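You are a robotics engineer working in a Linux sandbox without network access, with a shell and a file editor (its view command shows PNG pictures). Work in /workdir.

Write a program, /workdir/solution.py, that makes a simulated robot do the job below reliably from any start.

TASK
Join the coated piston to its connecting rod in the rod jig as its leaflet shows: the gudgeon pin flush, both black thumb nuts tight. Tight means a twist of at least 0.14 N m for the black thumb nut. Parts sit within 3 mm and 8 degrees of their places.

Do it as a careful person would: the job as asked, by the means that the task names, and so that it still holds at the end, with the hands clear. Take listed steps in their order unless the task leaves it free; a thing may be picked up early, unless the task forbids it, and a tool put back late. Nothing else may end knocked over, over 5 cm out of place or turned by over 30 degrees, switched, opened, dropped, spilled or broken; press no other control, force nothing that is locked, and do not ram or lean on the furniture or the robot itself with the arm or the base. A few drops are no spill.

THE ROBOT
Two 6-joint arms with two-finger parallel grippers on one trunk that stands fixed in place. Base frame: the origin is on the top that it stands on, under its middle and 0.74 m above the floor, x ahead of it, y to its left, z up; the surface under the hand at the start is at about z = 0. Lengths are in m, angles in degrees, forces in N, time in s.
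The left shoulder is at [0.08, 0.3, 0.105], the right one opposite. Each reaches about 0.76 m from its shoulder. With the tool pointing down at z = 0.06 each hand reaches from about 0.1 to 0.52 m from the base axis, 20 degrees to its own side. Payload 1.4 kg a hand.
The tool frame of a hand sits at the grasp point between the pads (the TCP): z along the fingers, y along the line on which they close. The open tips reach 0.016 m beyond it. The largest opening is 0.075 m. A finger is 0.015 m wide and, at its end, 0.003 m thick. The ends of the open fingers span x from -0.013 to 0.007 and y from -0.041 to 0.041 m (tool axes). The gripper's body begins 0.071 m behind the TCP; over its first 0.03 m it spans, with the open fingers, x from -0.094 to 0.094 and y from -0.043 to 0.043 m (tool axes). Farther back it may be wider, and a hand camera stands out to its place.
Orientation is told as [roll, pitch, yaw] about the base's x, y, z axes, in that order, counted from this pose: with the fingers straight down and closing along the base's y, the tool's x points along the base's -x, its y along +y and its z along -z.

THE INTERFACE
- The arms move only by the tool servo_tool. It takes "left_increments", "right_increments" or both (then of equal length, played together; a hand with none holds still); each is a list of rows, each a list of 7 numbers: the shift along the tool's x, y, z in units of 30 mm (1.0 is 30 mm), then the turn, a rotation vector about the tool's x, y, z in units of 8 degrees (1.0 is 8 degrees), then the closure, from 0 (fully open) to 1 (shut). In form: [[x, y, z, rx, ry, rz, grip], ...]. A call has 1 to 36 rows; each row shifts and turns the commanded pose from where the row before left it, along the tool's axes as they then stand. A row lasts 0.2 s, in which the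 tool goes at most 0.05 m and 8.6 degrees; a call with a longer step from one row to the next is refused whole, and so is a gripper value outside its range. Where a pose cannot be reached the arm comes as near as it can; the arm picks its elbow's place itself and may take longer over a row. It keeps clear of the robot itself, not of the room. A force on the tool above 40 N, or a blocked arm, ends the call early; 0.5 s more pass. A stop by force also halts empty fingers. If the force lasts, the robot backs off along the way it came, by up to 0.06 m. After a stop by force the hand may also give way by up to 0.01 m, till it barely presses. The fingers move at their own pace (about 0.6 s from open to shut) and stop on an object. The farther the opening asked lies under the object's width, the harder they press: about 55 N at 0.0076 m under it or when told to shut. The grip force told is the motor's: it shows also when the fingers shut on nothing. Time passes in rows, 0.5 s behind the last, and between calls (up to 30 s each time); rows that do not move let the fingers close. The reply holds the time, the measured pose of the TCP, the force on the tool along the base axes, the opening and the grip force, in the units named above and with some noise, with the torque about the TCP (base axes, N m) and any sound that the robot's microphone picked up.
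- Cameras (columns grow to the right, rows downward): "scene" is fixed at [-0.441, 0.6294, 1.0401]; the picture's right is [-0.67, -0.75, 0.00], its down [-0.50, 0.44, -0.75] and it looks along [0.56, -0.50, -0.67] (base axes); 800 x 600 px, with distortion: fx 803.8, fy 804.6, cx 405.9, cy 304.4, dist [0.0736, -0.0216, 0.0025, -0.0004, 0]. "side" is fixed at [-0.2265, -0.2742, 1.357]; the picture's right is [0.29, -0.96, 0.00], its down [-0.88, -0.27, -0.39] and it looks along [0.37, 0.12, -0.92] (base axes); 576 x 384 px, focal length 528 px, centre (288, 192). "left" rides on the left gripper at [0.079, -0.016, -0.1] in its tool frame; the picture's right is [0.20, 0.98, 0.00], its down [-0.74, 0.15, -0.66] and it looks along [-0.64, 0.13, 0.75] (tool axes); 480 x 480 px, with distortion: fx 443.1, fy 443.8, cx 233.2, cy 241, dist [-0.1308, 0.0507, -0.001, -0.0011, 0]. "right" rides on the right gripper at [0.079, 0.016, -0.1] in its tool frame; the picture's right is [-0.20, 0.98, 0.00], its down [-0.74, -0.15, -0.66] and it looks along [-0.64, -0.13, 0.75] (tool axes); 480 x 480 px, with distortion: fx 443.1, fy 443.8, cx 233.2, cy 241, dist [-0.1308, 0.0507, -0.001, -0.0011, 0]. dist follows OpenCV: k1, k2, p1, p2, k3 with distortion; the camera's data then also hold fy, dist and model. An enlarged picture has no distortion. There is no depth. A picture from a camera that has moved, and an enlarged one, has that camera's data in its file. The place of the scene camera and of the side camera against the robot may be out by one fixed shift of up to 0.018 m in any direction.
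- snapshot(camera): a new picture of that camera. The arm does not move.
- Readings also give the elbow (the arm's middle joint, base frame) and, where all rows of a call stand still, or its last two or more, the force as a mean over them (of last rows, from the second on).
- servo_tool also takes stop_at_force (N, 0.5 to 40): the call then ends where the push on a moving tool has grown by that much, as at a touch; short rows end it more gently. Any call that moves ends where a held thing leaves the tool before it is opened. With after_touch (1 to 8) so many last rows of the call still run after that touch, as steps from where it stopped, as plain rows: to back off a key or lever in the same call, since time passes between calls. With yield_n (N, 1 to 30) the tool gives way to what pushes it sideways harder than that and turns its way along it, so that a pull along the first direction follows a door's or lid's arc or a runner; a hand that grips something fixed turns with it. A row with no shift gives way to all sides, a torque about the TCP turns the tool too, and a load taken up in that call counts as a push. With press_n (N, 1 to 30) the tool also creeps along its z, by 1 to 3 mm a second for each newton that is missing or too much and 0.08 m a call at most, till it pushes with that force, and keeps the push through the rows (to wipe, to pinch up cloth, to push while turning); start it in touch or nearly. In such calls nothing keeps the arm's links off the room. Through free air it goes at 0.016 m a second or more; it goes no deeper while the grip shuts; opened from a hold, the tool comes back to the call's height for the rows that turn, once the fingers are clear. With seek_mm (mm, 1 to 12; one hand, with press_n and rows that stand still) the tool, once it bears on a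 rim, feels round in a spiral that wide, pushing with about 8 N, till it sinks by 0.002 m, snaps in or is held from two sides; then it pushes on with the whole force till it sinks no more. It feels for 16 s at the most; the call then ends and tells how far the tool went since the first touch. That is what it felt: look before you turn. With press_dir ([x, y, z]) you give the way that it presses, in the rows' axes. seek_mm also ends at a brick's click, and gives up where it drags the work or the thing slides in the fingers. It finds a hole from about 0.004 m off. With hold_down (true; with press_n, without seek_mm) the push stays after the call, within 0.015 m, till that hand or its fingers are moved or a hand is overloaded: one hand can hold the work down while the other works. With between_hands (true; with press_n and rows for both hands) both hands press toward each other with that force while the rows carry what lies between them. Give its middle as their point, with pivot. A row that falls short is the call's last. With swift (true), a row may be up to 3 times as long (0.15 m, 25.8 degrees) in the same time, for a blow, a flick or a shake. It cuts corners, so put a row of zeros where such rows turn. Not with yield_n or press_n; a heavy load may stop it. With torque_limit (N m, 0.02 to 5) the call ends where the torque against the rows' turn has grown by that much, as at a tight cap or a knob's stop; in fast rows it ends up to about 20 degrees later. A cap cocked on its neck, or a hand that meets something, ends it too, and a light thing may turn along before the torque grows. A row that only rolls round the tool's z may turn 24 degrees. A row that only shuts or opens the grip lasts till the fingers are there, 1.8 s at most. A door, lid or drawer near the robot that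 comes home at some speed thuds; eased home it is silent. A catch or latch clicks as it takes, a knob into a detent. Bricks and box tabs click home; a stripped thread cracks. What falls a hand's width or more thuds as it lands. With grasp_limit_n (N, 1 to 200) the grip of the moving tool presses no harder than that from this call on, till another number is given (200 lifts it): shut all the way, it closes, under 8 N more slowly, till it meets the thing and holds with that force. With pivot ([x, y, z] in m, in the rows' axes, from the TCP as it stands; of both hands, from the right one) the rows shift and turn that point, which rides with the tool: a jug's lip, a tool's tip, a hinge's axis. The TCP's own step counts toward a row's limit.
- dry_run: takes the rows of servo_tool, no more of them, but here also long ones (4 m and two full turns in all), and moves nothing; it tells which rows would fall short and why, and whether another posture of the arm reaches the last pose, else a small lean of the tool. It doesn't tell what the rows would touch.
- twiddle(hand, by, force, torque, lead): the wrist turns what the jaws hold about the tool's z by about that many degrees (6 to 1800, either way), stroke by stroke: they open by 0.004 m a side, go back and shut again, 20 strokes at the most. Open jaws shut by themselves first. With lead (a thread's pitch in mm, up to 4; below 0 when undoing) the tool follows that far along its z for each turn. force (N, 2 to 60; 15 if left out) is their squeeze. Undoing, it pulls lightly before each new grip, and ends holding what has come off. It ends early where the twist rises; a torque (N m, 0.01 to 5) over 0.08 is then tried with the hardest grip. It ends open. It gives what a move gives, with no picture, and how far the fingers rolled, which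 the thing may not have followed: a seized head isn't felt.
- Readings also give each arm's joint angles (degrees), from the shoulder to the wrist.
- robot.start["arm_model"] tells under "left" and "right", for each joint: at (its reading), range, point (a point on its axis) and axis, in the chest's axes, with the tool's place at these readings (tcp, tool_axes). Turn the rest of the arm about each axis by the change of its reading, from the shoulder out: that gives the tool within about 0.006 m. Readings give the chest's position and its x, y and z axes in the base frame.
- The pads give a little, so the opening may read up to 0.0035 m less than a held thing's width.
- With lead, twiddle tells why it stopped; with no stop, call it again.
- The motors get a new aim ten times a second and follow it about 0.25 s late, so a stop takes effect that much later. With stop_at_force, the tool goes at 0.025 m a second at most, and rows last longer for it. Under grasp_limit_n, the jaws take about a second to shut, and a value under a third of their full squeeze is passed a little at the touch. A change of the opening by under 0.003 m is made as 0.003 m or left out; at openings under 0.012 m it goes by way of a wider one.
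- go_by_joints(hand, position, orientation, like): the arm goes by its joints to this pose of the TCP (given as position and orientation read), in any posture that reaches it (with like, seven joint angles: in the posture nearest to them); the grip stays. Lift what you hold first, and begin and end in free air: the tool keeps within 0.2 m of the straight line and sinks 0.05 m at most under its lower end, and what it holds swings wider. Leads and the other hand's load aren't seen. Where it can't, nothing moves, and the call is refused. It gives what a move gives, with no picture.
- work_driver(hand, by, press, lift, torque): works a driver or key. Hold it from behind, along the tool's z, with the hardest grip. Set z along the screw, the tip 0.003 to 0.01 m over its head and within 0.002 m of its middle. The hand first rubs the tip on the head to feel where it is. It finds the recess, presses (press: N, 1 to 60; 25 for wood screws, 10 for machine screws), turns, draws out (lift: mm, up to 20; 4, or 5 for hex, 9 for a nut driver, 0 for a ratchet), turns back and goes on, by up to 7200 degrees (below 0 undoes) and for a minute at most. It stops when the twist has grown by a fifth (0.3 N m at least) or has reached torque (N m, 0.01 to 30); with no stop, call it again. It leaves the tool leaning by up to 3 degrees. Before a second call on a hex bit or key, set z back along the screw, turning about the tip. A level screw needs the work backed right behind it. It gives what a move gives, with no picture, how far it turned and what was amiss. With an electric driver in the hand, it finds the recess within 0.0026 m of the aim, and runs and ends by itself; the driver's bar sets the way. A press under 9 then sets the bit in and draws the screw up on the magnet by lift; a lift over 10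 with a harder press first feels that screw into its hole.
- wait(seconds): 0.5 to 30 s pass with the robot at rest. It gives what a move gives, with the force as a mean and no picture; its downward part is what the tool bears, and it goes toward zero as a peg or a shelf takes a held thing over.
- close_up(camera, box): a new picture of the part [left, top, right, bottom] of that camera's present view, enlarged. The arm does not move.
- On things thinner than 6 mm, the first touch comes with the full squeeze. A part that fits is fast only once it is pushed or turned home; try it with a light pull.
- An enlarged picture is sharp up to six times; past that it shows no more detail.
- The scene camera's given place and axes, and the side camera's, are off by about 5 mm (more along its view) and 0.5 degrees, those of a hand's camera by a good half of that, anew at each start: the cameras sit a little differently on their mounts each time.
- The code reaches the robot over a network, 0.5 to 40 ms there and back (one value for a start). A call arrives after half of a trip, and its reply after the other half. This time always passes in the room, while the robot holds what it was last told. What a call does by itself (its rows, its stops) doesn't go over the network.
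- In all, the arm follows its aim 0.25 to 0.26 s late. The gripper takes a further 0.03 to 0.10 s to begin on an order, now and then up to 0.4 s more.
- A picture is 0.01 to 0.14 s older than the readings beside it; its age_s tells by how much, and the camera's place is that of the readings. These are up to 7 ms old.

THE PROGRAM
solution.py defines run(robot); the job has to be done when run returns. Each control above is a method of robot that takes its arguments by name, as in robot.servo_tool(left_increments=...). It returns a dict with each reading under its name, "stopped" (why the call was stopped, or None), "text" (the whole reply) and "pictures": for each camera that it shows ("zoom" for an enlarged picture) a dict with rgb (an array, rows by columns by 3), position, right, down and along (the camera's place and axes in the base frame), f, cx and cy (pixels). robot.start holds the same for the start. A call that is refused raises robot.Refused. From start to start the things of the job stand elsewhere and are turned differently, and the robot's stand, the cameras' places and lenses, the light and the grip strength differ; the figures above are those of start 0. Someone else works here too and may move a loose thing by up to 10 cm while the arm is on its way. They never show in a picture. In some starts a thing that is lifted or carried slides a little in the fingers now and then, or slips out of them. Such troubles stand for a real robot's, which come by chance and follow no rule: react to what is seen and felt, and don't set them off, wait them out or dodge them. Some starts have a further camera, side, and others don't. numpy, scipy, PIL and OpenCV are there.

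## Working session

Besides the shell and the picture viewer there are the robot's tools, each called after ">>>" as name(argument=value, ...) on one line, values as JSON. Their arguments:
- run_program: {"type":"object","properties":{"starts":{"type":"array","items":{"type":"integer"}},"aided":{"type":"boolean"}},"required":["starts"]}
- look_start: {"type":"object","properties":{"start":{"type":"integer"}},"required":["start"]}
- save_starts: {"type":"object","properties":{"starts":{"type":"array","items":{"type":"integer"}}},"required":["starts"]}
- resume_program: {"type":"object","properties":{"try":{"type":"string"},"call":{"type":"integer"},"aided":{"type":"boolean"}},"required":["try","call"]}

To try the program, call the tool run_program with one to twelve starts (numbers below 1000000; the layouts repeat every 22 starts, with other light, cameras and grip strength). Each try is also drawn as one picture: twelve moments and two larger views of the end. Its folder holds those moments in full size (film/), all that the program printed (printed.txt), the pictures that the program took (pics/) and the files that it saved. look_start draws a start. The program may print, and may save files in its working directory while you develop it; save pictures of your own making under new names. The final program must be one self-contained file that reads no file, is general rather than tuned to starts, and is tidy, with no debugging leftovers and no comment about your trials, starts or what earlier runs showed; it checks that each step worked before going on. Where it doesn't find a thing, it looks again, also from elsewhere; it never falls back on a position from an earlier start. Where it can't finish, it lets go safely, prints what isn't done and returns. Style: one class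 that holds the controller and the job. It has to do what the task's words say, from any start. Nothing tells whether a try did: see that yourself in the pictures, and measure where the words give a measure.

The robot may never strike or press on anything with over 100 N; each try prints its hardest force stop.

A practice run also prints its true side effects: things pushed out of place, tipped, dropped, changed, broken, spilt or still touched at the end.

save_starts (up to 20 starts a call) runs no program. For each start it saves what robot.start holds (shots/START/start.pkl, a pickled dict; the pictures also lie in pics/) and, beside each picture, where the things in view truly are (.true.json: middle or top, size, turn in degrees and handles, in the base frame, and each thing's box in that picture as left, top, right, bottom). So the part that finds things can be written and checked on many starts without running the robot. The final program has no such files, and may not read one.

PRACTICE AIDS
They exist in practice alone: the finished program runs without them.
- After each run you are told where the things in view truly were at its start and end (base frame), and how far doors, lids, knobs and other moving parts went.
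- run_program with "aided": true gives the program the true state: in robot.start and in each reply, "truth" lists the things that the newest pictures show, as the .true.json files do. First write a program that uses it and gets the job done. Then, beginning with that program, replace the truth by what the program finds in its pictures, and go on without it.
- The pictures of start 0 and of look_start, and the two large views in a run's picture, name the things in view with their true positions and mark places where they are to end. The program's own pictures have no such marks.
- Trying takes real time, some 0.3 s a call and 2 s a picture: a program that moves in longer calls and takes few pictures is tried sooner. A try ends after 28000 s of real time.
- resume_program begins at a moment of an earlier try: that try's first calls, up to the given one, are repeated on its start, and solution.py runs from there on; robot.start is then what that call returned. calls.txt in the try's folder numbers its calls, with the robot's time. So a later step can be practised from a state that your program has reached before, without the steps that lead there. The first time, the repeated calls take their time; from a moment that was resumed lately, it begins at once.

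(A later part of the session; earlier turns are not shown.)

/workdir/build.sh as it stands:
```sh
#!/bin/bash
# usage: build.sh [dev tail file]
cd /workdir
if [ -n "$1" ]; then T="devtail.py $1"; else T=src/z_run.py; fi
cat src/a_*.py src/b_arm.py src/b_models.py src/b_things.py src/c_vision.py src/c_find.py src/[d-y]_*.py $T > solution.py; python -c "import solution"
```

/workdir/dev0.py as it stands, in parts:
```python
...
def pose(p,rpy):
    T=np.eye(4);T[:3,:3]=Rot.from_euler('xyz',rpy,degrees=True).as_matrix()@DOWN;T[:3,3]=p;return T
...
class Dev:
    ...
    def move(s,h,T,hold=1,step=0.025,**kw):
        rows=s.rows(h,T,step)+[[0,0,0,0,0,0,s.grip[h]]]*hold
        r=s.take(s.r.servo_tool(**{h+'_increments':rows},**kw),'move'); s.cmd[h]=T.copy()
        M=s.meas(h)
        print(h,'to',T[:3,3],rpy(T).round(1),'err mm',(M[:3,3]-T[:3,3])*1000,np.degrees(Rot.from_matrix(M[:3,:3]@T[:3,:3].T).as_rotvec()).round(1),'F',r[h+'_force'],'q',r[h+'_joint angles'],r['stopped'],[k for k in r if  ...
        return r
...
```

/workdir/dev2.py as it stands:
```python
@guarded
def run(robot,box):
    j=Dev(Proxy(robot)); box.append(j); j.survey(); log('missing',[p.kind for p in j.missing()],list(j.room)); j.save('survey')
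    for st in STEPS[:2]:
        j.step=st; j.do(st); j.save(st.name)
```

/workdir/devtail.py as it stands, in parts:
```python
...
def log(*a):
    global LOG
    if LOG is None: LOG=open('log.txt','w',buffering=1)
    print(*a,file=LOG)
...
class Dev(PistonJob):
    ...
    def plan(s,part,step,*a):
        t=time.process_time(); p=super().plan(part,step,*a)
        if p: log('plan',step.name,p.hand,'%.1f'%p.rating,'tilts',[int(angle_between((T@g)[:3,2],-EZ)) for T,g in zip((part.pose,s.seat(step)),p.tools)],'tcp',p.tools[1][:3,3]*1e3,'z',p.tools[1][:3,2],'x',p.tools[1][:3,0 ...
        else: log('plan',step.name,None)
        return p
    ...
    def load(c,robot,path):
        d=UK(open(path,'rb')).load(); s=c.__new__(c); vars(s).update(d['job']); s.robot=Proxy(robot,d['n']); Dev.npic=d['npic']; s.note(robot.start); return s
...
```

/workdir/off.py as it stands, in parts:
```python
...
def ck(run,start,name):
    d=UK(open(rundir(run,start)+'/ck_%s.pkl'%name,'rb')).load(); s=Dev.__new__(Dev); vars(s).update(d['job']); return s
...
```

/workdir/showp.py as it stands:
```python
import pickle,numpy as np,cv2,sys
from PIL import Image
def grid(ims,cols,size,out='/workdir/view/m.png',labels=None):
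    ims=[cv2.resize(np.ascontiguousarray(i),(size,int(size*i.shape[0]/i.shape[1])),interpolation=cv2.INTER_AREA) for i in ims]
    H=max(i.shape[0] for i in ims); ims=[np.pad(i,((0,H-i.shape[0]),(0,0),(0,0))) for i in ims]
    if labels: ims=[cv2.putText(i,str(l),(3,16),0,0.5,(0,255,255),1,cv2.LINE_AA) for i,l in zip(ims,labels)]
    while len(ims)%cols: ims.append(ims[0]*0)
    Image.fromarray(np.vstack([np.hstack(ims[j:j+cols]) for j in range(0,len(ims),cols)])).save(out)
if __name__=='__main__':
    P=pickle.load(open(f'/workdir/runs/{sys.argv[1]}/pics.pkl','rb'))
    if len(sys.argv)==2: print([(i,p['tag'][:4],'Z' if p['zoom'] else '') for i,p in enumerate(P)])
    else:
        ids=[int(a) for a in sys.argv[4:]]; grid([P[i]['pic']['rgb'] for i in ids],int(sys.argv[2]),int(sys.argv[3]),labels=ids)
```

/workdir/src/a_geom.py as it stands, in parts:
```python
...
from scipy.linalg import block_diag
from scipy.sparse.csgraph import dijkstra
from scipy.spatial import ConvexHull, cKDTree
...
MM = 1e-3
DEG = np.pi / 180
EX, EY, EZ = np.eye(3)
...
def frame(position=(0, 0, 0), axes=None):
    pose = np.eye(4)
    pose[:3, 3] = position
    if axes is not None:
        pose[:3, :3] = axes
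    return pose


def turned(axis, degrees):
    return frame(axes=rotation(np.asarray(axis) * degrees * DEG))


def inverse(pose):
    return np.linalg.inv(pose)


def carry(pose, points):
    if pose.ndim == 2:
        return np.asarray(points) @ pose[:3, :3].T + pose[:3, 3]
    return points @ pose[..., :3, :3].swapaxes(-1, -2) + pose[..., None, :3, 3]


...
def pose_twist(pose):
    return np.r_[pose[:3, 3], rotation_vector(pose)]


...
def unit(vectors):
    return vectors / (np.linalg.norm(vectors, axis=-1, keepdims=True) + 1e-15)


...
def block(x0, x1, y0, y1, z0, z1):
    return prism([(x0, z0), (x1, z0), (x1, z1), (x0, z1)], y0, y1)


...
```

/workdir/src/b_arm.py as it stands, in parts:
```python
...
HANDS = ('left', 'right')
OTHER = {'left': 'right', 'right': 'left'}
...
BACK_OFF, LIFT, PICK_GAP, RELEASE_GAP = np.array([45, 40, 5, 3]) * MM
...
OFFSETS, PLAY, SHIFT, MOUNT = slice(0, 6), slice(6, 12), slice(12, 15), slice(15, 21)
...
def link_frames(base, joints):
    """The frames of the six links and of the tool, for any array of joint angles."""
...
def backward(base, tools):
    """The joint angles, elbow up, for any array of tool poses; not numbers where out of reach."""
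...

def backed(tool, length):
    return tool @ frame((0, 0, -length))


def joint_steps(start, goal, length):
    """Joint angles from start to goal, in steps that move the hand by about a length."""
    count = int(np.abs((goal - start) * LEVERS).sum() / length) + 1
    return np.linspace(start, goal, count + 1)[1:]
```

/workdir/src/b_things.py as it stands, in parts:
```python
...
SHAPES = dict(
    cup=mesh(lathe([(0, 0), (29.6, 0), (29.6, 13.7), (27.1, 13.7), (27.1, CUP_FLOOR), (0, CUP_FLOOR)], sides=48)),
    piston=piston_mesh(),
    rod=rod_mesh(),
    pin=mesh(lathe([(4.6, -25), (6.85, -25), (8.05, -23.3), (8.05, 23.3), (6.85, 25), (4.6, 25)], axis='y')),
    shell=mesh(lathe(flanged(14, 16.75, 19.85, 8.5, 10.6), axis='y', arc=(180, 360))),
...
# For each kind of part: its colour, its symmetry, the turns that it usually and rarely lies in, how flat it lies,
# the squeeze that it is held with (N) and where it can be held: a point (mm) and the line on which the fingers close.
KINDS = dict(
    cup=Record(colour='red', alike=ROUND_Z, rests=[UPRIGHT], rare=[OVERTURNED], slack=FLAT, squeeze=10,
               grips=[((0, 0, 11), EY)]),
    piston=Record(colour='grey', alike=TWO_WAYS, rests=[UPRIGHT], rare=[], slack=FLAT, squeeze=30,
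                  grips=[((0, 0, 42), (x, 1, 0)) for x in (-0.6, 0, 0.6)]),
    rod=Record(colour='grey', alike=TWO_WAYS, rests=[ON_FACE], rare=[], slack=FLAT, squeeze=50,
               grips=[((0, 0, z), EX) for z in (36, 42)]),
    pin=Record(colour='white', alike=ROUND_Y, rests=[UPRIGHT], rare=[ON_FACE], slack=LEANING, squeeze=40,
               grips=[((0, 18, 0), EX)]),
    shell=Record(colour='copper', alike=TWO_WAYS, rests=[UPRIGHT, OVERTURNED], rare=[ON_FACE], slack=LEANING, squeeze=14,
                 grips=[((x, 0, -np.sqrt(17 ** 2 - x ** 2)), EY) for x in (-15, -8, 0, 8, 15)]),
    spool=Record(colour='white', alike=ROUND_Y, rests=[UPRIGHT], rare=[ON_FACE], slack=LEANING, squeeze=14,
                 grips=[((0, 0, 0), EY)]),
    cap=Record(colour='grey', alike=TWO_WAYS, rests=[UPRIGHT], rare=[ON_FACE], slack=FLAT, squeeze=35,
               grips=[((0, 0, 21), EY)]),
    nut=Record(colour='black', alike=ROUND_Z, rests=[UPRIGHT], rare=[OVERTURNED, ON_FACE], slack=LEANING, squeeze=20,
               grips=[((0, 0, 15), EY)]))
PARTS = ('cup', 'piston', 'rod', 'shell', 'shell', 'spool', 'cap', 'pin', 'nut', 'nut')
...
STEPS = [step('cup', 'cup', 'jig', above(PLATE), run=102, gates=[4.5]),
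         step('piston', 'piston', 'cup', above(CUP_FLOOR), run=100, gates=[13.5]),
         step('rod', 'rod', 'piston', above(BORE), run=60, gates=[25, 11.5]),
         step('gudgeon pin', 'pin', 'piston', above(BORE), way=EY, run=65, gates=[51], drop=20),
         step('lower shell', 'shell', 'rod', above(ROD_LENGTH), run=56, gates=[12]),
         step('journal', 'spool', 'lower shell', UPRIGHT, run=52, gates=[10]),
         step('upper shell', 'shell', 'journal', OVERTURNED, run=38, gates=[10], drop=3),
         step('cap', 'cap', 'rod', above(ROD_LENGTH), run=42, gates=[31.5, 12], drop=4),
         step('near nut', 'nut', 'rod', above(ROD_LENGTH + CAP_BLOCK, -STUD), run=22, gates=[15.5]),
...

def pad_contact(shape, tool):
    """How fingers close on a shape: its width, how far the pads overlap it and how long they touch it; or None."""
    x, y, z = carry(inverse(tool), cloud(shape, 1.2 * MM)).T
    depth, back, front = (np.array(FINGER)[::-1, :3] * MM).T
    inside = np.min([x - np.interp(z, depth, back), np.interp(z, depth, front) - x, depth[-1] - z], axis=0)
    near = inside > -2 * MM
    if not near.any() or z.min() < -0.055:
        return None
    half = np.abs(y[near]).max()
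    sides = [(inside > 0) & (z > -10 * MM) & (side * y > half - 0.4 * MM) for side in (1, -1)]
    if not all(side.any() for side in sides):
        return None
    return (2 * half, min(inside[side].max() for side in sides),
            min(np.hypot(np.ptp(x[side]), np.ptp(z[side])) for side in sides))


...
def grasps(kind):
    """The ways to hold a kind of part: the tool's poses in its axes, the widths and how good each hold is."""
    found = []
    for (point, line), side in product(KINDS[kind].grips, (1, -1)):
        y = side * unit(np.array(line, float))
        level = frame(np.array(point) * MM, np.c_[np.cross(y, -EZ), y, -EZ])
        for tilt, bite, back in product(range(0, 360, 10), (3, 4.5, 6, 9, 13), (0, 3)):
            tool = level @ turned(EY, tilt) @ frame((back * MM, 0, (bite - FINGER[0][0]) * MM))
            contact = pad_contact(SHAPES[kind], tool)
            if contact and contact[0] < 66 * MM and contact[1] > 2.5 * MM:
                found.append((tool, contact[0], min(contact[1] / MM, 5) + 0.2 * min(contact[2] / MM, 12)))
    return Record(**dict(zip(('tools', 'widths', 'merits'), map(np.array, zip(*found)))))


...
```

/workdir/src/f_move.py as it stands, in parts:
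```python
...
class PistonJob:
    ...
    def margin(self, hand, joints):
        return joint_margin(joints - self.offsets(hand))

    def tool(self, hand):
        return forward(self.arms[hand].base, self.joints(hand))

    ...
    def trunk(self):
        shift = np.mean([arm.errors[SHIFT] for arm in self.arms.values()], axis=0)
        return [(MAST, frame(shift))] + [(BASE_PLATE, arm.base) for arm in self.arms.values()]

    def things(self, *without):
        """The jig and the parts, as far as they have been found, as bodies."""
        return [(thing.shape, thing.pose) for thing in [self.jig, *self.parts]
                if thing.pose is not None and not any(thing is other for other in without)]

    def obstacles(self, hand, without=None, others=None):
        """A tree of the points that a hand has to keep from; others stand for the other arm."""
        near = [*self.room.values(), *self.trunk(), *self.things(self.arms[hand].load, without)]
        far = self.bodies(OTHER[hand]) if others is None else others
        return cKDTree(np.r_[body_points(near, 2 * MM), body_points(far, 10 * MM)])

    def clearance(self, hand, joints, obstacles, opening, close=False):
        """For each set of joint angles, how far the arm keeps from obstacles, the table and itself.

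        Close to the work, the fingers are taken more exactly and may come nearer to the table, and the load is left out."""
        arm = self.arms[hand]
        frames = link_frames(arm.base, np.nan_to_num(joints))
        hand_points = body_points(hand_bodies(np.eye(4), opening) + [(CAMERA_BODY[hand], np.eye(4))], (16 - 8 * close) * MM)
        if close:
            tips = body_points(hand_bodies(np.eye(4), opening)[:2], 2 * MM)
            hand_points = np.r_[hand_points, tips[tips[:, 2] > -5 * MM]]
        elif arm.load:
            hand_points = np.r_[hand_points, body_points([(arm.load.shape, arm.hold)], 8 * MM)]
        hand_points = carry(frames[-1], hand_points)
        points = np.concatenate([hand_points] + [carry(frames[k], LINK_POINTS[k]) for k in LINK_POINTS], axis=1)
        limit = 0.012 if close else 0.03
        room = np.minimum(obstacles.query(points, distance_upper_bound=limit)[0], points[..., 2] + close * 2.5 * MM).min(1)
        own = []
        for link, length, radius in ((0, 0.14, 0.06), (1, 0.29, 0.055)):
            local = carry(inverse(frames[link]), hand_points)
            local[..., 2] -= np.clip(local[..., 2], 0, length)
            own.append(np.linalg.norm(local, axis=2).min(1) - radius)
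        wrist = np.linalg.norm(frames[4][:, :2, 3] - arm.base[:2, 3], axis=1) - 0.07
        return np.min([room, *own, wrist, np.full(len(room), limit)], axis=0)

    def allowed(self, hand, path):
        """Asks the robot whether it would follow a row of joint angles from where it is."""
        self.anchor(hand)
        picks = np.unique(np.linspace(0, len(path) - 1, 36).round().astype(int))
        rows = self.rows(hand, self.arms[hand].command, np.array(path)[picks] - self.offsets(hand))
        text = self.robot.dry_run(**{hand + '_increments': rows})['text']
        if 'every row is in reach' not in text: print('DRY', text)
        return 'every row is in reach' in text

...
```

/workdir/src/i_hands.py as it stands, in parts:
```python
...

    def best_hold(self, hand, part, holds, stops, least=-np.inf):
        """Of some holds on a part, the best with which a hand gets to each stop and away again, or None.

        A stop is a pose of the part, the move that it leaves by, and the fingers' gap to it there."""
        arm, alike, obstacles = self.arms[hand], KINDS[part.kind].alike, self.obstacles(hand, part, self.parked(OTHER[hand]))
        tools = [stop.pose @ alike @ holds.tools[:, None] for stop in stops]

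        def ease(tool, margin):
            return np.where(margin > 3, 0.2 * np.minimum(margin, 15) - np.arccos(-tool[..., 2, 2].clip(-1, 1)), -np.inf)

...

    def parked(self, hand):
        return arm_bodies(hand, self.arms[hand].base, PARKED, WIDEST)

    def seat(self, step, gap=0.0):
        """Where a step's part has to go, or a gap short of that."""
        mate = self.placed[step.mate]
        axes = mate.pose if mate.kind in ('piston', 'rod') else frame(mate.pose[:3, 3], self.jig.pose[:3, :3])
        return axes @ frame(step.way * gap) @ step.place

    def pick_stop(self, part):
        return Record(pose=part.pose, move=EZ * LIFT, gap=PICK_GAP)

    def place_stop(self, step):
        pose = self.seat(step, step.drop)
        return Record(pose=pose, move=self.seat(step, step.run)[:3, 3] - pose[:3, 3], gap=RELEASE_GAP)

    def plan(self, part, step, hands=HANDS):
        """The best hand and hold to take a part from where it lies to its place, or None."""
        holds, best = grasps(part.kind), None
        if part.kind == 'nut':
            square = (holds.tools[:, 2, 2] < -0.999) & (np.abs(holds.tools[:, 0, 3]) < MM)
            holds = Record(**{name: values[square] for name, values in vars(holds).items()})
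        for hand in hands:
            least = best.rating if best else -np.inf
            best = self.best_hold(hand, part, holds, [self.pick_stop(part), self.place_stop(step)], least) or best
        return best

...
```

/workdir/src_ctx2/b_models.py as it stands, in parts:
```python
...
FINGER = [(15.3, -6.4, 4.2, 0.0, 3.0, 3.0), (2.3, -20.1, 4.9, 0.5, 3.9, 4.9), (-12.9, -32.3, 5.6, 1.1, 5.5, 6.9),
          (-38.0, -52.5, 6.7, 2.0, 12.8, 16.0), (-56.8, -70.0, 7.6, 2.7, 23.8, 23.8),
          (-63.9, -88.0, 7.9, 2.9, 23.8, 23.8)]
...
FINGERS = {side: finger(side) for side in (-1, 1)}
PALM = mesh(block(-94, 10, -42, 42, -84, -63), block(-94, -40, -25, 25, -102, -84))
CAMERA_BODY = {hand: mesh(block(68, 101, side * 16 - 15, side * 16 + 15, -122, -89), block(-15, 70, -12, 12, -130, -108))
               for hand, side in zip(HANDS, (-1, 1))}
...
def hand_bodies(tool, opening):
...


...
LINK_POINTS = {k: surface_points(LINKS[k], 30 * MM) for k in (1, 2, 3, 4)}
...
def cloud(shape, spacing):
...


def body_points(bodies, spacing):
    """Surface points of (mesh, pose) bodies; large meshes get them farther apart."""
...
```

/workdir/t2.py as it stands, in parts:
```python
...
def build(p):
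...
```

View /workdir/view/m.png

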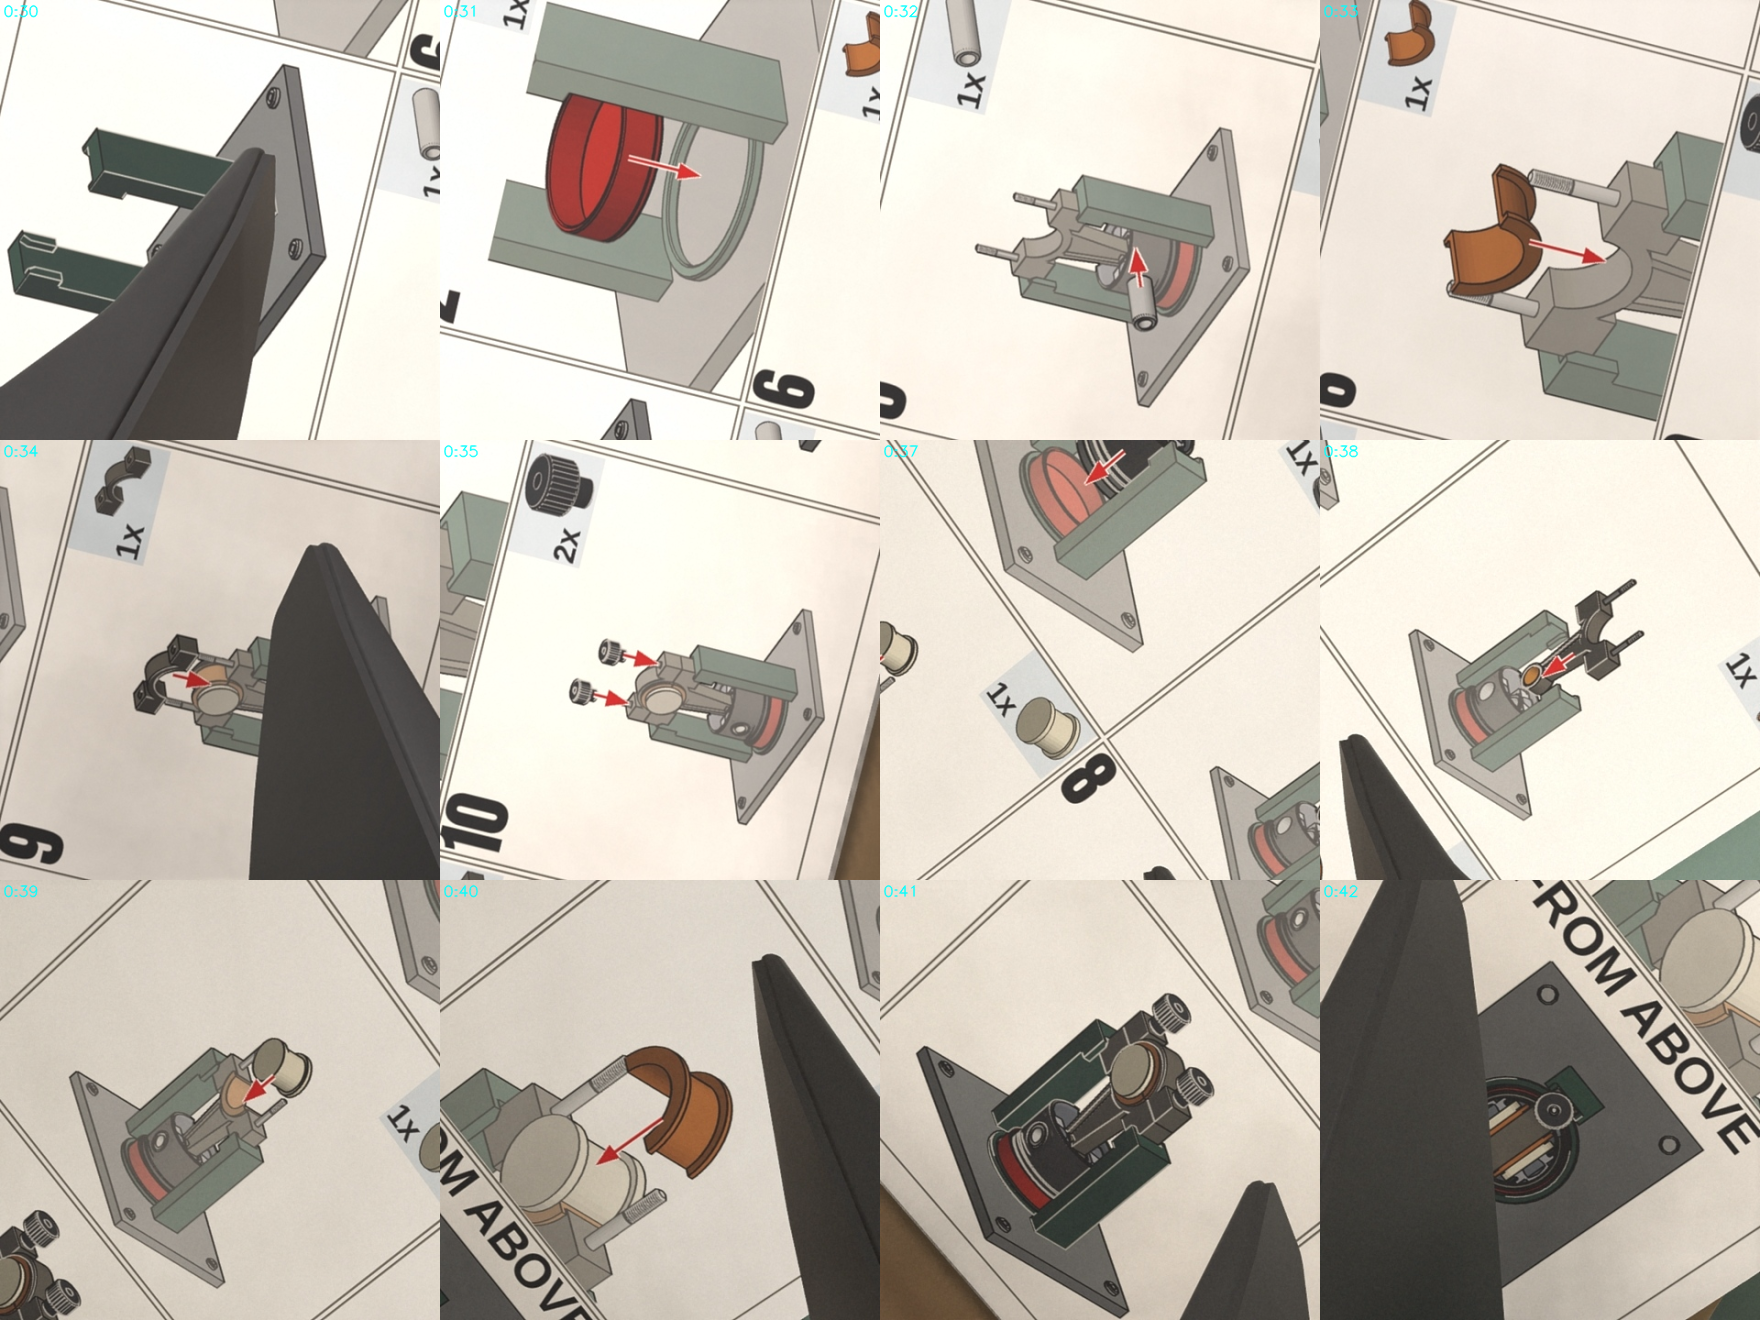

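```bash
cd /workdir && python - <<'E'
import re
def sub(f,a,b):
    s=open(f).read(); assert a in s,(f,a); open(f,'w').write(s.replace(a,b))
sub('src/b_models.py',"block(-94, 10, -42, 42, -84, -63)","block(-94, 6, -42, 42, -84, -64)")
sub('src/b_arm.py',"    return tool @ frame((0, 0, -length))\n",'''    """A tool's pose drawn back: straight up, unless it leans far."""
    return frame(length * (EZ if tool[2, 2] < -0.89 else -tool[:3, 2])) @ tool
''')
sub('src/b_things.py',"product(range(0, 360, 10), (3, 4.5, 6, 9, 13), (0, 3))","product(range(0, 360, 5), (3, 4.5, 6, 9, 13), (0, 3))")
sub('src/b_things.py',"grips=[((0, 0, 11), EY)]","grips=[((0, 0, 12), EY)]")
E
cat > sub.py <<'E'
def sub(f,a,b):
    f='/workdir/'+(f if '.' in f else 'src/'+f+'.py'); s=open(f).read(); assert s.count(a)>=1,(f,a); open(f,'w').write(s.replace(a,b))
def cut(f,a,b,new):
    f='/workdir/'+(f if '.' in f else 'src/'+f+'.py'); s=open(f).read(); i=s.index(a); j=s.index(b,i+1) if b else len(s); open(f,'w').write(s[:i]+new+s[j:])
E
./build.sh dev2.py; cat > t25.py <<'E'
from off import *
for st in map(int,sys.argv[2:]):
  j=ck(int(sys.argv[1]),st,'survey'); print('---',st,j.jig.pose[:3,3])
  for s in STEPS:
    loose=[p for p in j.parts if p.kind==s.kind and not any(p is e for e in j.placed.values())]
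    plans=[(j.plan(p,s),p) for p in loose]; ok=[e for e in plans if e[0]]
    p=max(ok,key=lambda e:e[0].rating)[1] if ok else loose[0]
    p.pose=j.seat(s); j.placed[s.name]=p
E
OMP_NUM_THREADS=1 python t25.py 14 0 1
```

```text
Still running in the background as job /tmp/bash_jobs.1000/39068506cbbd (pid 21694).
```

```bash
cd /workdir && kill -- -$(cat /tmp/bash_jobs.1000/39068506cbbd/pid); cat /tmp/bash_jobs.1000/39068506cbbd/stdout; python - <<'E'
from sub import *
cut('i_hands',"    def best_hold","    def parked",'''    def ease(self, hand, tools):
        """How readily an arm takes some poses: far from its joints' ends and with the fingers pointing down."""
        margins = self.margin(hand, backward(self.arms[hand].base, tools))
        return np.where(margins > 3, 0.2 * np.minimum(margins, 15) - np.arccos(-tools[..., 2, 2].clip(-1, 1)), -np.inf)

    def rate(self, hand, tools, move, opening, obstacles):
        """How well a hand gets to each of some poses and away, either backing off or by a move."""
        ways = [tools, frame(move) @ tools, backed(tools, BACK_OFF), frame(move / 2) @ tools, backed(tools, 0.025),
                frame(move / 5) @ tools, backed(tools, 0.01)]
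        ratings, room = self.ease(hand, np.array(ways)).min(0), np.full(len(tools), np.inf)
        for way in ways:
            left = np.isfinite(ratings) & (room > 2 * MM)
            if left.any():
                joints = backward(self.arms[hand].base, way[left])
                room[left] = np.minimum(room[left], self.clearance(hand, joints, obstacles, opening, close=True))
        return np.where(room > 2 * MM, ratings + np.minimum(0.65 * room / MM, 4), -np.inf)

    def best_hold(self, hand, part, holds, stops, least=-np.inf):
        """Of some holds on a part, the best with which a hand gets to each stop and away again, or None.

        A stop is a pose of the part, the move that it leaves by, and the fingers' gap to it there. Each hold is
        first rated as if nothing were in the way, and checked only when that puts it among the best."""
        alike, obstacles = KINDS[part.kind].alike, self.obstacles(hand, part, self.parked(OTHER[hand]))
        tools = np.array([stop.pose @ alike @ holds.tools[:, None] for stop in stops])
        ratings, checked = self.ease(hand, tools) + 4, np.zeros(tools.shape[:3], bool)
        while True:
            totals = holds.merits + ratings.max(2).sum(0)
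            best = np.argmax(totals)
            if totals[best] <= least:
                return None
            turns = ratings[:, best].argmax(1)
            pending = [k for k, turn in enumerate(turns) if not checked[k, best, turn]]
            if not pending:
                return Record(hand=hand, rating=totals[best], width=holds.widths[best], tools=alike[turns] @ holds.tools[best])
            k = pending[-1]
            hopes = holds.merits[:, None] + ratings[k] + np.delete(ratings, k, axis=0).max(2).sum(0)[:, None]
            hopes[checked[k]] = -np.inf
            batch = np.argsort(-hopes, axis=None)[:100]
            batch = np.unravel_index(batch[hopes.flat[batch] > least - 1e-9], hopes.shape)
            opening = holds.widths[batch[0]].max() + 2 * stops[k].gap
            ratings[k][batch], checked[k][batch] = self.rate(hand, tools[k][batch], stops[k].move, opening, obstacles), True

''')
cut('b_arm',"def backed","def joint_steps",'''def backed(tools, length):
    """Tool poses drawn back: straight up, unless they lean far."""
    moved = np.array(tools)
    moved[..., :3, 3] += length * np.where(tools[..., 2:3, 2] < -0.89, EZ, -tools[..., :3, 2])
    return moved


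''')
sub('i_hands',"least=-np.inf):","least=0):")
sub('i_hands',"least = best.rating if best else -np.inf","least = best.rating if best else 0")
cut('f_move',"        hand_points = body_points(hand_bodies(np.eye(4), opening) + [","        hand_points = carry(frames[-1]",'''        hand_points = body_points(hand_bodies(np.eye(4), opening) + [(CAMERA_BODY[hand], np.eye(4))], (16 - 6 * close) * MM)
        if close:
            tips = body_points(hand_bodies(np.eye(4), opening)[:2], 3 * MM)
            hand_points = np.r_[hand_points, tips[tips[:, 2] > -5 * MM]]
        elif arm.load:
            hand_points = np.r_[hand_points, body_points([(arm.load.shape, arm.hold)], 8 * MM)]
''')
sub('f_move',"limit = 0.012 if close else 0.03","limit = 0.007 if close else 0.03")
E
./build.sh dev2.py; OMP_NUM_THREADS=1 timeout 200 python -u -m cProfile -o prof t25.py 14 0; python -c "
import pstats; pstats.Stats('prof').sort_stats('tottime').print_stats(8)" | tail -14
```

```text
--- 0 [ 0.34 -0.1   0.  ]
plan cup right 19.3 tilts [14, 15] tcp [-3.18  0.   23.88] z [ 0.26 -0.   -0.97] x [-0.97  0.   -0.26] 6.1s
plan piston right 20.5 tilts [15, 15] tcp [-3.18  0.   53.88] z [ 0.26 -0.   -0.97] x [-0.97  0.   -0.26] 3.3s
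plan rod None
plan gudgeon pin right 19.8 tilts [19, 20] tcp [-4.28 16.08 11.76] z [ 0.34 -0.09 -0.94] x [-0.03 -1.    0.08] 17.3s
plan lower shell right 20.4 tilts [20, 20] tcp [ 7.97 -0.    2.53] z [ 0.34 -0.   -0.94] x [-0.94  0.   -0.34] 6.0s
plan lower shell None
plan journal right 19.9 tilts [18, 25] tcp [-2.66  0.    5.71] z [ 0.42  0.   -0.91] x [-0.91  0.   -0.42] 87.3s
plan upper shell None
plan cap None
plan near nut None
plan near nut None
plan far nut None
   Ordered by: internal time
   List reduced from 2409 to 8 due to restriction <8>

   ncalls  tottime  percall  cumtime  percall filename:lineno(function)
     2910  102.145    0.035  114.184    0.039 /workdir/solution.py:1016(clearance)
   372434    6.102    0.000    6.102    0.000 {method 'reduce' of 'numpy.ufunc' objects}
    60006    5.813    0.000    5.832    0.000 /workdir/solution.py:44(carry)
    43200    1.136    0.000    1.136    0.000 {built-in method numpy._core._multiarray_umath.interp}
    21600    1.126    0.000    5.558    0.000 /workdir/solution.py:449(pad_contact)
      794    0.854    0.001    0.854    0.001 {method 'argsort' of 'numpy.ndarray' objects}
     3691    0.844    0.000    1.264    0.000 /workdir/solution.py:224(backward)
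```

```bash
cd /workdir && cat > t27.py <<'E'
from off import *
for st in (0,1,3,4):
  j=ck(14,st,'survey')
  for h,a in j.arms.items(): print(st,h,a.errors[:6]/DEG,a.errors[SHIFT]*1e3,a.errors[MOUNT][:3]*1e3,a.errors[MOUNT][3:]/DEG,np.sqrt(np.diag(j.doubt))[a.slot][:6]/DEG)
s=pickle.load(open('shots/0/start.pkl','rb')); print([q['range'] for q in s['arm_model']['right']['joints']] if 'joints' in s['arm_model']['right'] else s['arm_model']['right'])
E
OMP_NUM_THREADS=1 python t27.py
```

```text
0 left [ 0.75  0.11  0.31  2.85  0.18 -0.66] [-2.21 10.9   1.24] [ 0.31  0.11 -0.19] [-0.11 -0.03 -0.07] [0.23 0.28 0.37 0.27 0.16 0.33]
0 right [ 0.65 -0.15 -0.09  2.15 -0.87  0.32] [ 1.21 11.03  0.44] [0.31 0.09 0.1 ] [ 0.06  0.23 -0.03] [0.25 0.2  0.28 0.27 0.17 0.34]
1 left [ 0.1   0.12 -0.31  4.41 -0.27  0.95] [ 0.42 -2.41  0.51] [ 0.51 -0.03 -0.04] [-0.1   0.14  0.05] [0.22 0.21 0.29 0.25 0.14 0.33]
1 right [ 0.18 -0.14 -0.23  1.15 -1.65 -1.65] [-13.64   0.54   0.14] [0.25 0.2  0.09] [-0.05  0.11 -0.15] [0.26 0.22 0.29 0.25 0.15 0.36]
3 left [ 0.45  0.26 -0.7  -2.12  0.18  0.43] [-34.36  -7.84   1.21] [ 0.37 -0.05 -0.13] [-0.36 -0.3   0.04] [0.23 0.29 0.4  0.3  0.16 0.34]
3 right [ 0.48 -0.02 -0.52  2.38 -0.68 -0.85] [-8.48 -7.24  0.6 ] [0.51 0.02 0.05] [-0.05 -0.01 -0.04] [0.21 0.19 0.26 0.24 0.14 0.32]
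4 left [-0.73 -0.07 -0.74  2.08  2.37  3.44] [-4.84  8.38  0.29] [ 0.41 -0.16  0.03] [-0.18  0.2   0.21] [0.24 0.23 0.32 0.27 0.15 0.34]
4 right [-0.32 -0.01 -0.53 -0.58 -0.06 -0.47] [-17.39  14.5    0.24] [0.42 0.4  0.05] [ 0.12  0.09 -0.19] [0.22 0.21 0.29 0.24 0.14 0.34]
{'at': [0.49, 25.88, 0.0, 73.61, 81.68, 89.48, 0.73], 'range': [[-148.0, 173.0], [-88.0, 118.0], [0.0, 0.0], [2.0, 175.0], [-88.0, 88.0], [2.0, 178.0], [-118.0, 118.0]], 'point': [[0.06, -0.3, -0.0409], [0.08, -0.2998, 0.0], [0.08, -0.2998, 0.0], [0.1952, -0.2988, 0.2376], [0.4467, -0.2967, 0.2564], [0.4847, -0.2964, 0.1816], [0.4445, -0.2964, 0.1471]], 'axis': [[0.0, 0.0, 1.0], [-0.0085, 1.0, 0.0], [0.0, 0.0, 0.0], [-0.0085, 1.0, 0.0], [-0.0085, 1.0, 0.0], [-0.9998, -0.0085, 0.0203], [-0.0204, 0.0088, -0.9998]], 'slides': [False, False, False, False, False, False, False], 'tcp': [0.3979, -0.2951, 0.017], 'tool_axes': [[-0.9998, 0.0043, 0.0204], [0.0045, 1.0, 0.0087], [-0.0204, 0.0088, -0.9998]]}
```

```bash
cd /workdir && python - <<'E'
from sub import *
sub('a_geom',"from scipy.sparse.csgraph","from scipy.ndimage import maximum_filter\nfrom scipy.sparse.csgraph")
s=open('src/b_models.py').read()
s+='''

def distance_field(points, limit):
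    """A function that tells how far any points are from the nearest of these, up to a limit."""
    tree, low = cKDTree(points, balanced_tree=False), points.min(0) - 2.5 * limit
    near = np.zeros((np.ptp(points, axis=0) / limit).astype(int) + 6, bool)
    near[tuple(((points - low) / limit).astype(int).T)] = True
    near = maximum_filter(near, 3)

    def distances(others):
        cells = np.moveaxis(((others - low) / limit).astype(int), -1, 0)
        close, found = near.ravel()[np.ravel_multi_index(cells, near.shape, mode='clip')], np.full(others.shape[:-1], limit)
        found[close] = np.minimum(tree.query(others[close], distance_upper_bound=limit)[0], limit)
        return found

    return distances
'''
open('src/b_models.py','w').write(s)
cut('f_move',"    def obstacles","    def allowed",'''    def obstacles(self, hand, limit=0.03, without=None, others=None):
        """The distance field of what a hand has to keep from; others stand for the other arm."""
        near = [*self.room.values(), *self.trunk(), *self.things(self.arms[hand].load, without)]
        far = self.bodies(OTHER[hand]) if others is None else others
        return distance_field(np.r_[body_points(near, 2 * MM), body_points(far, 10 * MM)], limit)

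    def clearance(self, hand, joints, obstacles, opening, close=False):
        """For each set of joint angles, how far the arm keeps from obstacles, the table and itself.

        Close to the work, the fingers are taken more exactly and may come nearer to the table, and the load is left out."""
        arm = self.arms[hand]
        frames = link_frames(arm.base, np.nan_to_num(joints))
        bodies = hand_bodies(np.eye(4), opening) + [(CAMERA_BODY[hand], np.eye(4))]
        bodies += [(arm.load.shape, arm.hold)] if arm.load and not close else []
        hand_points = body_points(bodies, (14 - 5 * close) * MM)
        if close:
            tips = body_points(bodies[:2], 3 * MM)
            hand_points = np.r_[hand_points, tips[tips[:, 2] > -5 * MM]]
        points = np.concatenate([carry(frames[-1], hand_points)] + [carry(frames[k], LINK_POINTS[k]) for k in LINK_POINTS], axis=1)
        room = [obstacles(points).min(1), points[..., 2].min(1) + close * 2.5 * MM,
                np.linalg.norm(frames[4][:, :2, 3] - arm.base[:2, 3], axis=1) - 0.07]
        for link, length, radius in ((0, 0.14, 0.06), (1, 0.29, 0.055)):
            local = carry(inverse(frames[link]) @ frames[-1], body_points(bodies, 0.03))
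            local[..., 2] -= np.clip(local[..., 2], 0, length)
            room.append(np.linalg.norm(local, axis=2).min(1) - radius)
        return np.min(room, axis=0)

''')
sub('i_hands',"self.obstacles(hand, part, self.parked(OTHER[hand]))","self.obstacles(hand, 7 * MM, part, self.parked(OTHER[hand]))")
cut('b_things',"    found = []\n    for (point, line)","    return Record(**dict(zip",'''    found, tried = [], set()
    for (point, line), side in product(KINDS[kind].grips, (1, -1)):
        y = side * unit(np.array(line, float))
        level = frame(np.array(point) * MM, np.c_[np.cross(y, -EZ), y, -EZ])
        for tilt in range(0, 360, 5):
            centred = level @ turned(EY, tilt)
            alike = [tuple(each.ravel()) for each in (KINDS[kind].alike @ centred).round(4)]
            if alike[0] in tried:
                continue
            tried.update(alike)
            for bite, back in product((3, 4.5, 6, 9, 13), (0, 3)):
                tool = centred @ frame((back * MM, 0, (bite - FINGER[0][0]) * MM))
                contact = pad_contact(SHAPES[kind], tool)
                if contact and contact[0] < 66 * MM and contact[1] > 2.5 * MM:
                    found.append((tool, contact[0], min(contact[1] / MM, 5) + 0.2 * min(contact[2] / MM, 12)))
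''')
E
./build.sh dev2.py; OMP_NUM_THREADS=1 timeout 300 python -u -m cProfile -o prof t25.py 14 0; python -c "
import pstats; pstats.Stats('prof').sort_stats('tottime').print_stats(6)" | tail -10 | cut -c1-150
```

```text
--- 0 [ 0.34 -0.1   0.  ]
plan cup right 19.3 tilts [14, 15] tcp [-3.18  0.   23.88] z [ 0.26  0.   -0.97] x [-0.97  0.   -0.26] 2.3s
plan piston right 20.5 tilts [15, 15] tcp [-3.18  0.   53.88] z [ 0.26  0.   -0.97] x [-0.97  0.   -0.26] 1.5s
plan rod None
plan gudgeon pin right 19.8 tilts [19, 20] tcp [-4.28 16.08 11.76] z [ 0.34 -0.09 -0.94] x [-0.03 -1.    0.08] 3.1s
plan lower shell right 20.4 tilts [20, 20] tcp [ 7.97 -0.    2.53] z [ 0.34 -0.   -0.94] x [-0.94  0.   -0.34] 1.3s
plan lower shell None
plan journal right 19.9 tilts [18, 25] tcp [-2.66  0.    5.71] z [ 0.42  0.   -0.91] x [-0.91  0.   -0.42] 0.3s
plan upper shell None
plan cap None
plan near nut None
plan near nut None
plan far nut None

   ncalls  tottime  percall  cumtime  percall filename:lineno(function)
      838    3.886    0.005    3.992    0.005 /workdir/solution.py:334(distances)
    28274    1.061    0.000    1.067    0.000 /workdir/solution.py:45(carry)
   168215    0.750    0.000    0.750    0.000 {method 'reduce' of 'numpy.ufunc' objects}
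      239    0.627    0.003    0.627    0.003 {method 'argsort' of 'numpy.ndarray' objects}
    20200    0.589    0.000    0.589    0.000 {built-in method numpy._core._multiarray_umath.interp}
    10100    0.567    0.000    2.978    0.000 /workdir/solution.py:466(pad_contact)
```

```bash
cd /workdir && cat > t28.py <<'E'
from off import *
solution.LOG=open('/dev/null','w')
def diag(j,p,s):
    H=grasps(p.kind); al=KINDS[p.kind].alike
    for h in HANDS:
        ob=j.obstacles(h,7*MM,p,j.parked(OTHER[h])); R=[]
        for nm,stop in (('pick',j.pick_stop(p)),('place',j.place_stop(s))):
            T=stop.pose@al@H.tools[:,None]; e=np.isfinite(j.ease(h,T)); r=np.full(e.shape,-np.inf)
            e2=np.isfinite(j.ease(h,np.array([T,frame(stop.move)@T,backed(T,BACK_OFF)])).min(0))
            if e2.any(): r[e2]=j.rate(h,T[e2],stop.move,np.median(H.widths)+2*stop.gap,ob)
            R.append(r.max(1)); tl=lambda m:sorted(set((np.degrees(np.arccos(-T[m][:,2,2]))/5).round().astype(int)*5)) if m.any() else []
            f=lambda m:'%d %s'%(m.sum(),'%d..%d'%(tl(m)[0],tl(m)[-1]) if m.any() else '')
            print(' ',s.name,h,nm,'ik',f(e),'| ways',f(e2),'| clear',f(np.isfinite(r)))
        print('   both',np.isfinite(R[0]+R[1]).sum())
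if __name__=='__main__':
  j=ck(int(sys.argv[1]),int(sys.argv[2]),'survey'); print(pose_twist(inverse(j.jig.pose)@j.room['leaflet'][1]))
  for s in STEPS:
    loose=[p for p in j.parts if p.kind==s.kind and not any(p is e for e in j.placed.values())]
    p=max(loose,key=lambda p:p.pose[2,2]*s.place[2,2])
    if s.name in sys.argv[3].split(','): print(p.pose[:3,3],p.pose[:3,0],p.pose[:3,2]); diag(j,p,s)
    p.pose=j.seat(s); j.placed[s.name]=p
E
OMP_NUM_THREADS=1 timeout 300 python t28.py 14 0 "rod,upper shell,cap"
```

```text
[ 0.2  -0.11  0.   -0.    0.   -0.01]
[0.38 0.08 0.01] [-0.16  0.99  0.  ] [0.99 0.16 0.01]
  rod left pick ik 14 25..45 | ways 14 25..45 | clear 5 25..40
  rod left place ik 0  | ways 0  | clear 0 
   both 0
  rod right pick ik 14 25..45 | ways 14 25..45 | clear 5 25..40
  rod right place ik 0  | ways 0  | clear 0 
   both 0
[ 0.44 -0.24  0.  ] [ 0.64 -0.77 -0.02] [-0.01  0.01 -1.  ]
  upper shell left pick ik 575 45..110 | ways 486 50..100 | clear 0 
  upper shell left place ik 841 20..95 | ways 714 25..90 | clear 0 
   both 0
  upper shell right pick ik 1873 0..90 | ways 1740 0..85 | clear 515 0..30
  upper shell right place ik 959 0..95 | ways 850 5..90 | clear 0 
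   both 0
[ 0.47 -0.17  0.  ] [-0.86  0.51 -0.01] [-0.01 -0.    1.  ]
  cap left pick ik 121 40..100 | ways 107 45..95 | clear 0 
  cap left place ik 163 30..95 | ways 133 30..90 | clear 0 
   both 0
  cap right pick ik 200 0..85 | ways 183 0..85 | clear 19 0..5
  cap right place ik 197 0..95 | ways 164 10..90 | clear 0 
   both 0
```

```bash
cd /workdir && python - <<'E'
from sub import *
cut('b_things',"def pad_contact","@cache",'''def pinch_width(shape, tool):
    """The opening at which the fingers meet a shape, with 2 mm to spare round them."""
    x, y, z = carry(inverse(tool), cloud(shape, 2 * MM)).T
    depth, back, front = (np.array(FINGER)[::-1, :3] * MM).T
    inside = np.min([x - np.interp(z, depth, back), np.interp(z, depth, front) - x, depth[-1] - z], axis=0)
    return 2 * np.abs(y[inside > -2 * MM]).max() if z.min() > -0.055 else np.inf


''')
cut('b_things',"            for bite, back in product","    return Record(**dict(zip",'''            for bite, back in product((2, 3.5, 5, 7, 11), (0, 3)):
                tool = centred @ frame((back * MM, 0, (bite - FINGER[0][0]) * MM))
                pinch = pinch_width(SHAPES[kind], tool)
                if pinch < (width + 3) * MM:
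                    found.append((tool, pinch, np.interp(bite, (2, 5, 11), (2, 6, 7)) + 0.05 * back * (bite - 4)))
''')
sub('b_things',"for (point, line), side in product","for (point, line, width), side in product")
sub('b_things',"grips=[((0, 0, 12), EY)]","grips=[((0, 0, 12), EY, 59)]")
sub('b_things',"grips=[((0, 0, 42), (x, 1, 0)) for x in (-0.6, 0, 0.6)]","grips=[((0, 0, 43), (x, 1, 0), 52) for x in (-0.6, 0, 0.6)]")
sub('b_things',"grips=[((0, 0, z), EX) for z in (36, 42)]","grips=[((0, 0, z), EX, 23) for z in (30, 36, 42)] + [((0, 0, 93), EX, 62)]")
sub('b_things',"grips=[((0, 18, 0), EX)]","grips=[((0, 18, 0), EX, 16)]")
sub('b_things',"grips=[((x, 0, -np.sqrt(17 ** 2 - x ** 2)), EY) for x in (-15, -8, 0, 8, 15)]","grips=[((x, 0, z), EY, 21) for x, z in ((0, -18), (9, -15), (15.5, -7))]")
sub('b_things',"grips=[((0, 0, 0), EY)]","grips=[((0, 0, 0), EY, 31)]")
sub('b_things',"grips=[((0, 0, 21), EY)]","grips=[((x, 0, z), EY, 16) for x, z in ((0, 21), (28, 11))]")
sub('b_things',"grips=[((0, 0, 15), EY)]","grips=[((0, 0, 15), EY, 20)]")
sub('b_things',"and where it can be held: a point (mm) and the line on which the fingers close.","and where it can be held: a point (mm), the fingers' line and the width.")
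sub('b_things',"gates=[10], drop=3","gates=[10], drop=5")
sub('b_things',"gates=[31.5, 12], drop=4","gates=[31.5, 12], drop=6")
E
./build.sh dev2.py; OMP_NUM_THREADS=1 timeout 300 python t28.py 14 0 "rod,upper shell,cap";  OMP_NUM_THREADS=1 timeout 300 python t25.py 14 0 1 3 4 | grep -v nut | cut -c1-130
```

```text
[ 0.2  -0.11  0.   -0.    0.   -0.01]
[0.38 0.08 0.01] [-0.16  0.99  0.  ] [0.99 0.16 0.01]
  rod left pick ik 495 0..85 | ways 484 0..85 | clear 199 0..45
  rod left place ik 167 25..95 | ways 147 35..95 | clear 130 35..95
   both 2
  rod right pick ik 429 15..90 | ways 378 20..85 | clear 113 20..45
  rod right place ik 480 0..85 | ways 421 10..80 | clear 314 10..80
   both 0
[ 0.44 -0.24  0.  ] [ 0.64 -0.77 -0.02] [-0.01  0.01 -1.  ]
  upper shell left pick ik 573 45..105 | ways 484 50..100 | clear 0 
  upper shell left place ik 846 20..95 | ways 716 25..90 | clear 48 30..90
   both 0
  upper shell right pick ik 1871 0..90 | ways 1743 0..85 | clear 535 0..30
  upper shell right place ik 961 0..95 | ways 840 5..90 | clear 59 10..90
   both 20
[ 0.47 -0.17  0.  ] [-0.86  0.51 -0.01] [-0.01 -0.    1.  ]
  cap left pick ik 322 35..100 | ways 284 40..95 | clear 0 
  cap left place ik 504 15..95 | ways 399 25..90 | clear 241 25..90
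   both 0
  cap right pick ik 580 0..85 | ways 540 0..85 | clear 64 0..15
  cap right place ik 544 0..95 | ways 469 10..90 | clear 296 10..90
   both 7
--- 0 [ 0.34 -0.1   0.  ]
plan cup right 17.5 tilts [14, 15] tcp [-2.57 -0.69 21.95] z [ 0.25  0.07 -0.97] x [-0.93 -0.25 -0.26] 1.8s
plan piston right 21.5 tilts [15, 15] tcp [-4.01  0.   46.38] z [ 0.26  0.   -0.97] x [-0.97  0.   -0.26] 0.5s
plan rod left 13.8 tilts [5, 95] tcp [ 0.   10.   89.11] z [ 0.   -1.    0.09] x [ 0.   -0.09 -1.  ] 0.4s
plan gudgeon pin right 17.2 tilts [19, 20] tcp [-3.6  15.91  9.89] z [ 0.34 -0.09 -0.94] x [-0.03 -1.    0.08] 3.2s
plan lower shell right 19.8 tilts [20, 20] tcp [ 9.84  0.   -0.23] z [ 0.34  0.   -0.94] x [-0.94  0.   -0.34] 0.8s
plan lower shell None
plan journal right 19.9 tilts [17, 20] tcp [-4.29  0.    3.01] z [ 0.34  0.   -0.94] x [-0.94  0.   -0.34] 0.2s
plan upper shell right 14.5 tilts [18, 20] tcp [ 13.04   0.   -26.09] z [-0.34  0.    0.94] x [0.94 0.   0.34] 0.3s
plan cap right 17.0 tilts [15, 15] tcp [25.85  0.   19.02] z [ 0.26  0.   -0.97] x [-0.97  0.   -0.26] 0.5s
--- 1 [ 0.28 -0.06  0.  ]
plan cup right 17.5 tilts [14, 15] tcp [-2.57 -0.69 21.95] z [ 0.25  0.07 -0.97] x [-0.93 -0.25 -0.26] 1.3s
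plan piston left 20.9 tilts [30, 30] tcp [-4.75  0.   45.22] z [ 0.5   0.   -0.87] x [-0.87  0.   -0.5 ] 0.1s
plan rod left 16.2 tilts [0, 90] tcp [ 0.  10.3 90. ] z [ 0. -1.  0.] x [ 0. -0. -1.] 0.1s
plan gudgeon pin right 18.8 tilts [2, 30] tcp [-5.15 18.    8.92] z [ 0.5   0.   -0.87] x [ 0. -1. -0.] 3.1s
plan lower shell None
plan lower shell right 19.8 tilts [20, 20] tcp [ 9.84  0.   -0.23] z [ 0.34  0.   -0.94] x [-0.94  0.   -0.34] 0.6s
plan journal right 21.7 tilts [0, 20] tcp [-4.29  0.    3.01] z [ 0.34  0.   -0.94] x [-0.94  0.   -0.34] 0.2s
plan upper shell right 14.3 tilts [29, 30] tcp [ 14.9    0.   -25.22] z [-0.5   0.    0.87] x [0.87 0.   0.5 ] 0.4s
plan cap left 18.8 tilts [35, 35] tcp [22.09  0.   19.44] z [ 0.57  0.   -0.82] x [-0.82  0.   -0.57] 0.3s
--- 3 [ 0.33 -0.12  0.  ]
plan cup right 17.5 tilts [14, 15] tcp [-2.57 -0.69 21.95] z [ 0.25  0.07 -0.97] x [-0.93 -0.25 -0.26] 1.4s
plan piston left 18.1 tilts [44, 45] tcp [-7.28  0.   50.28] z [ 0.71  0.   -0.71] x [-0.71  0.   -0.71] 0.2s
plan rod None
plan gudgeon pin None
plan lower shell right 19.8 tilts [15, 15] tcp [-20.55   0.     0.24] z [ 0.26 -0.   -0.97] x [-0.97  0.   -0.26] 0.4s
plan lower shell None
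plan journal right 21.7 tilts [1, 20] tcp [-4.29  0.    3.01] z [ 0.34  0.   -0.94] x [-0.94  0.   -0.34] 0.2s
plan upper shell right 14.6 tilts [19, 20] tcp [ 13.04   0.   -26.09] z [-0.34  0.    0.94] x [0.94 0.   0.34] 0.3s
plan cap right 19.4 tilts [20, 20] tcp [-34.34   0.    19.65] z [ 0.34 -0.   -0.94] x [-0.94  0.   -0.34] 0.2s
--- 4 [ 0.29 -0.05  0.  ]
plan cup right 17.6 tilts [14, 15] tcp [-2.57 -0.69 21.95] z [ 0.25  0.07 -0.97] x [-0.93 -0.25 -0.26] 1.3s
plan piston left 21.0 tilts [30, 30] tcp [-4.75  0.   45.22] z [ 0.5   0.   -0.87] x [-0.87  0.   -0.5 ] 0.2s
plan rod left 17.5 tilts [0, 90] tcp [ 0.  10.3 90. ] z [ 0. -1.  0.] x [ 0. -0. -1.] 0.1s
plan gudgeon pin right 18.8 tilts [1, 30] tcp [-5.15 18.    8.92] z [ 0.5   0.   -0.87] x [ 0. -1. -0.] 3.1s
plan lower shell None
plan lower shell right 19.5 tilts [24, 25] tcp [-21.73   0.    -0.75] z [ 0.42 -0.   -0.91] x [-0.91  0.   -0.42] 0.5s
plan journal right 21.2 tilts [24, 25] tcp [-4.54  0.    2.63] z [ 0.42  0.   -0.91] x [-0.91  0.   -0.42] 0.2s
plan upper shell right 14.3 tilts [30, 30] tcp [ 14.9    0.   -25.22] z [-0.5   0.    0.87] x [0.87 0.   0.5 ] 0.4s
plan cap right 19.0 tilts [24, 25] tcp [23.65  0.   20.33] z [ 0.42  0.   -0.91] x [-0.91  0.   -0.42] 0.3s
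```

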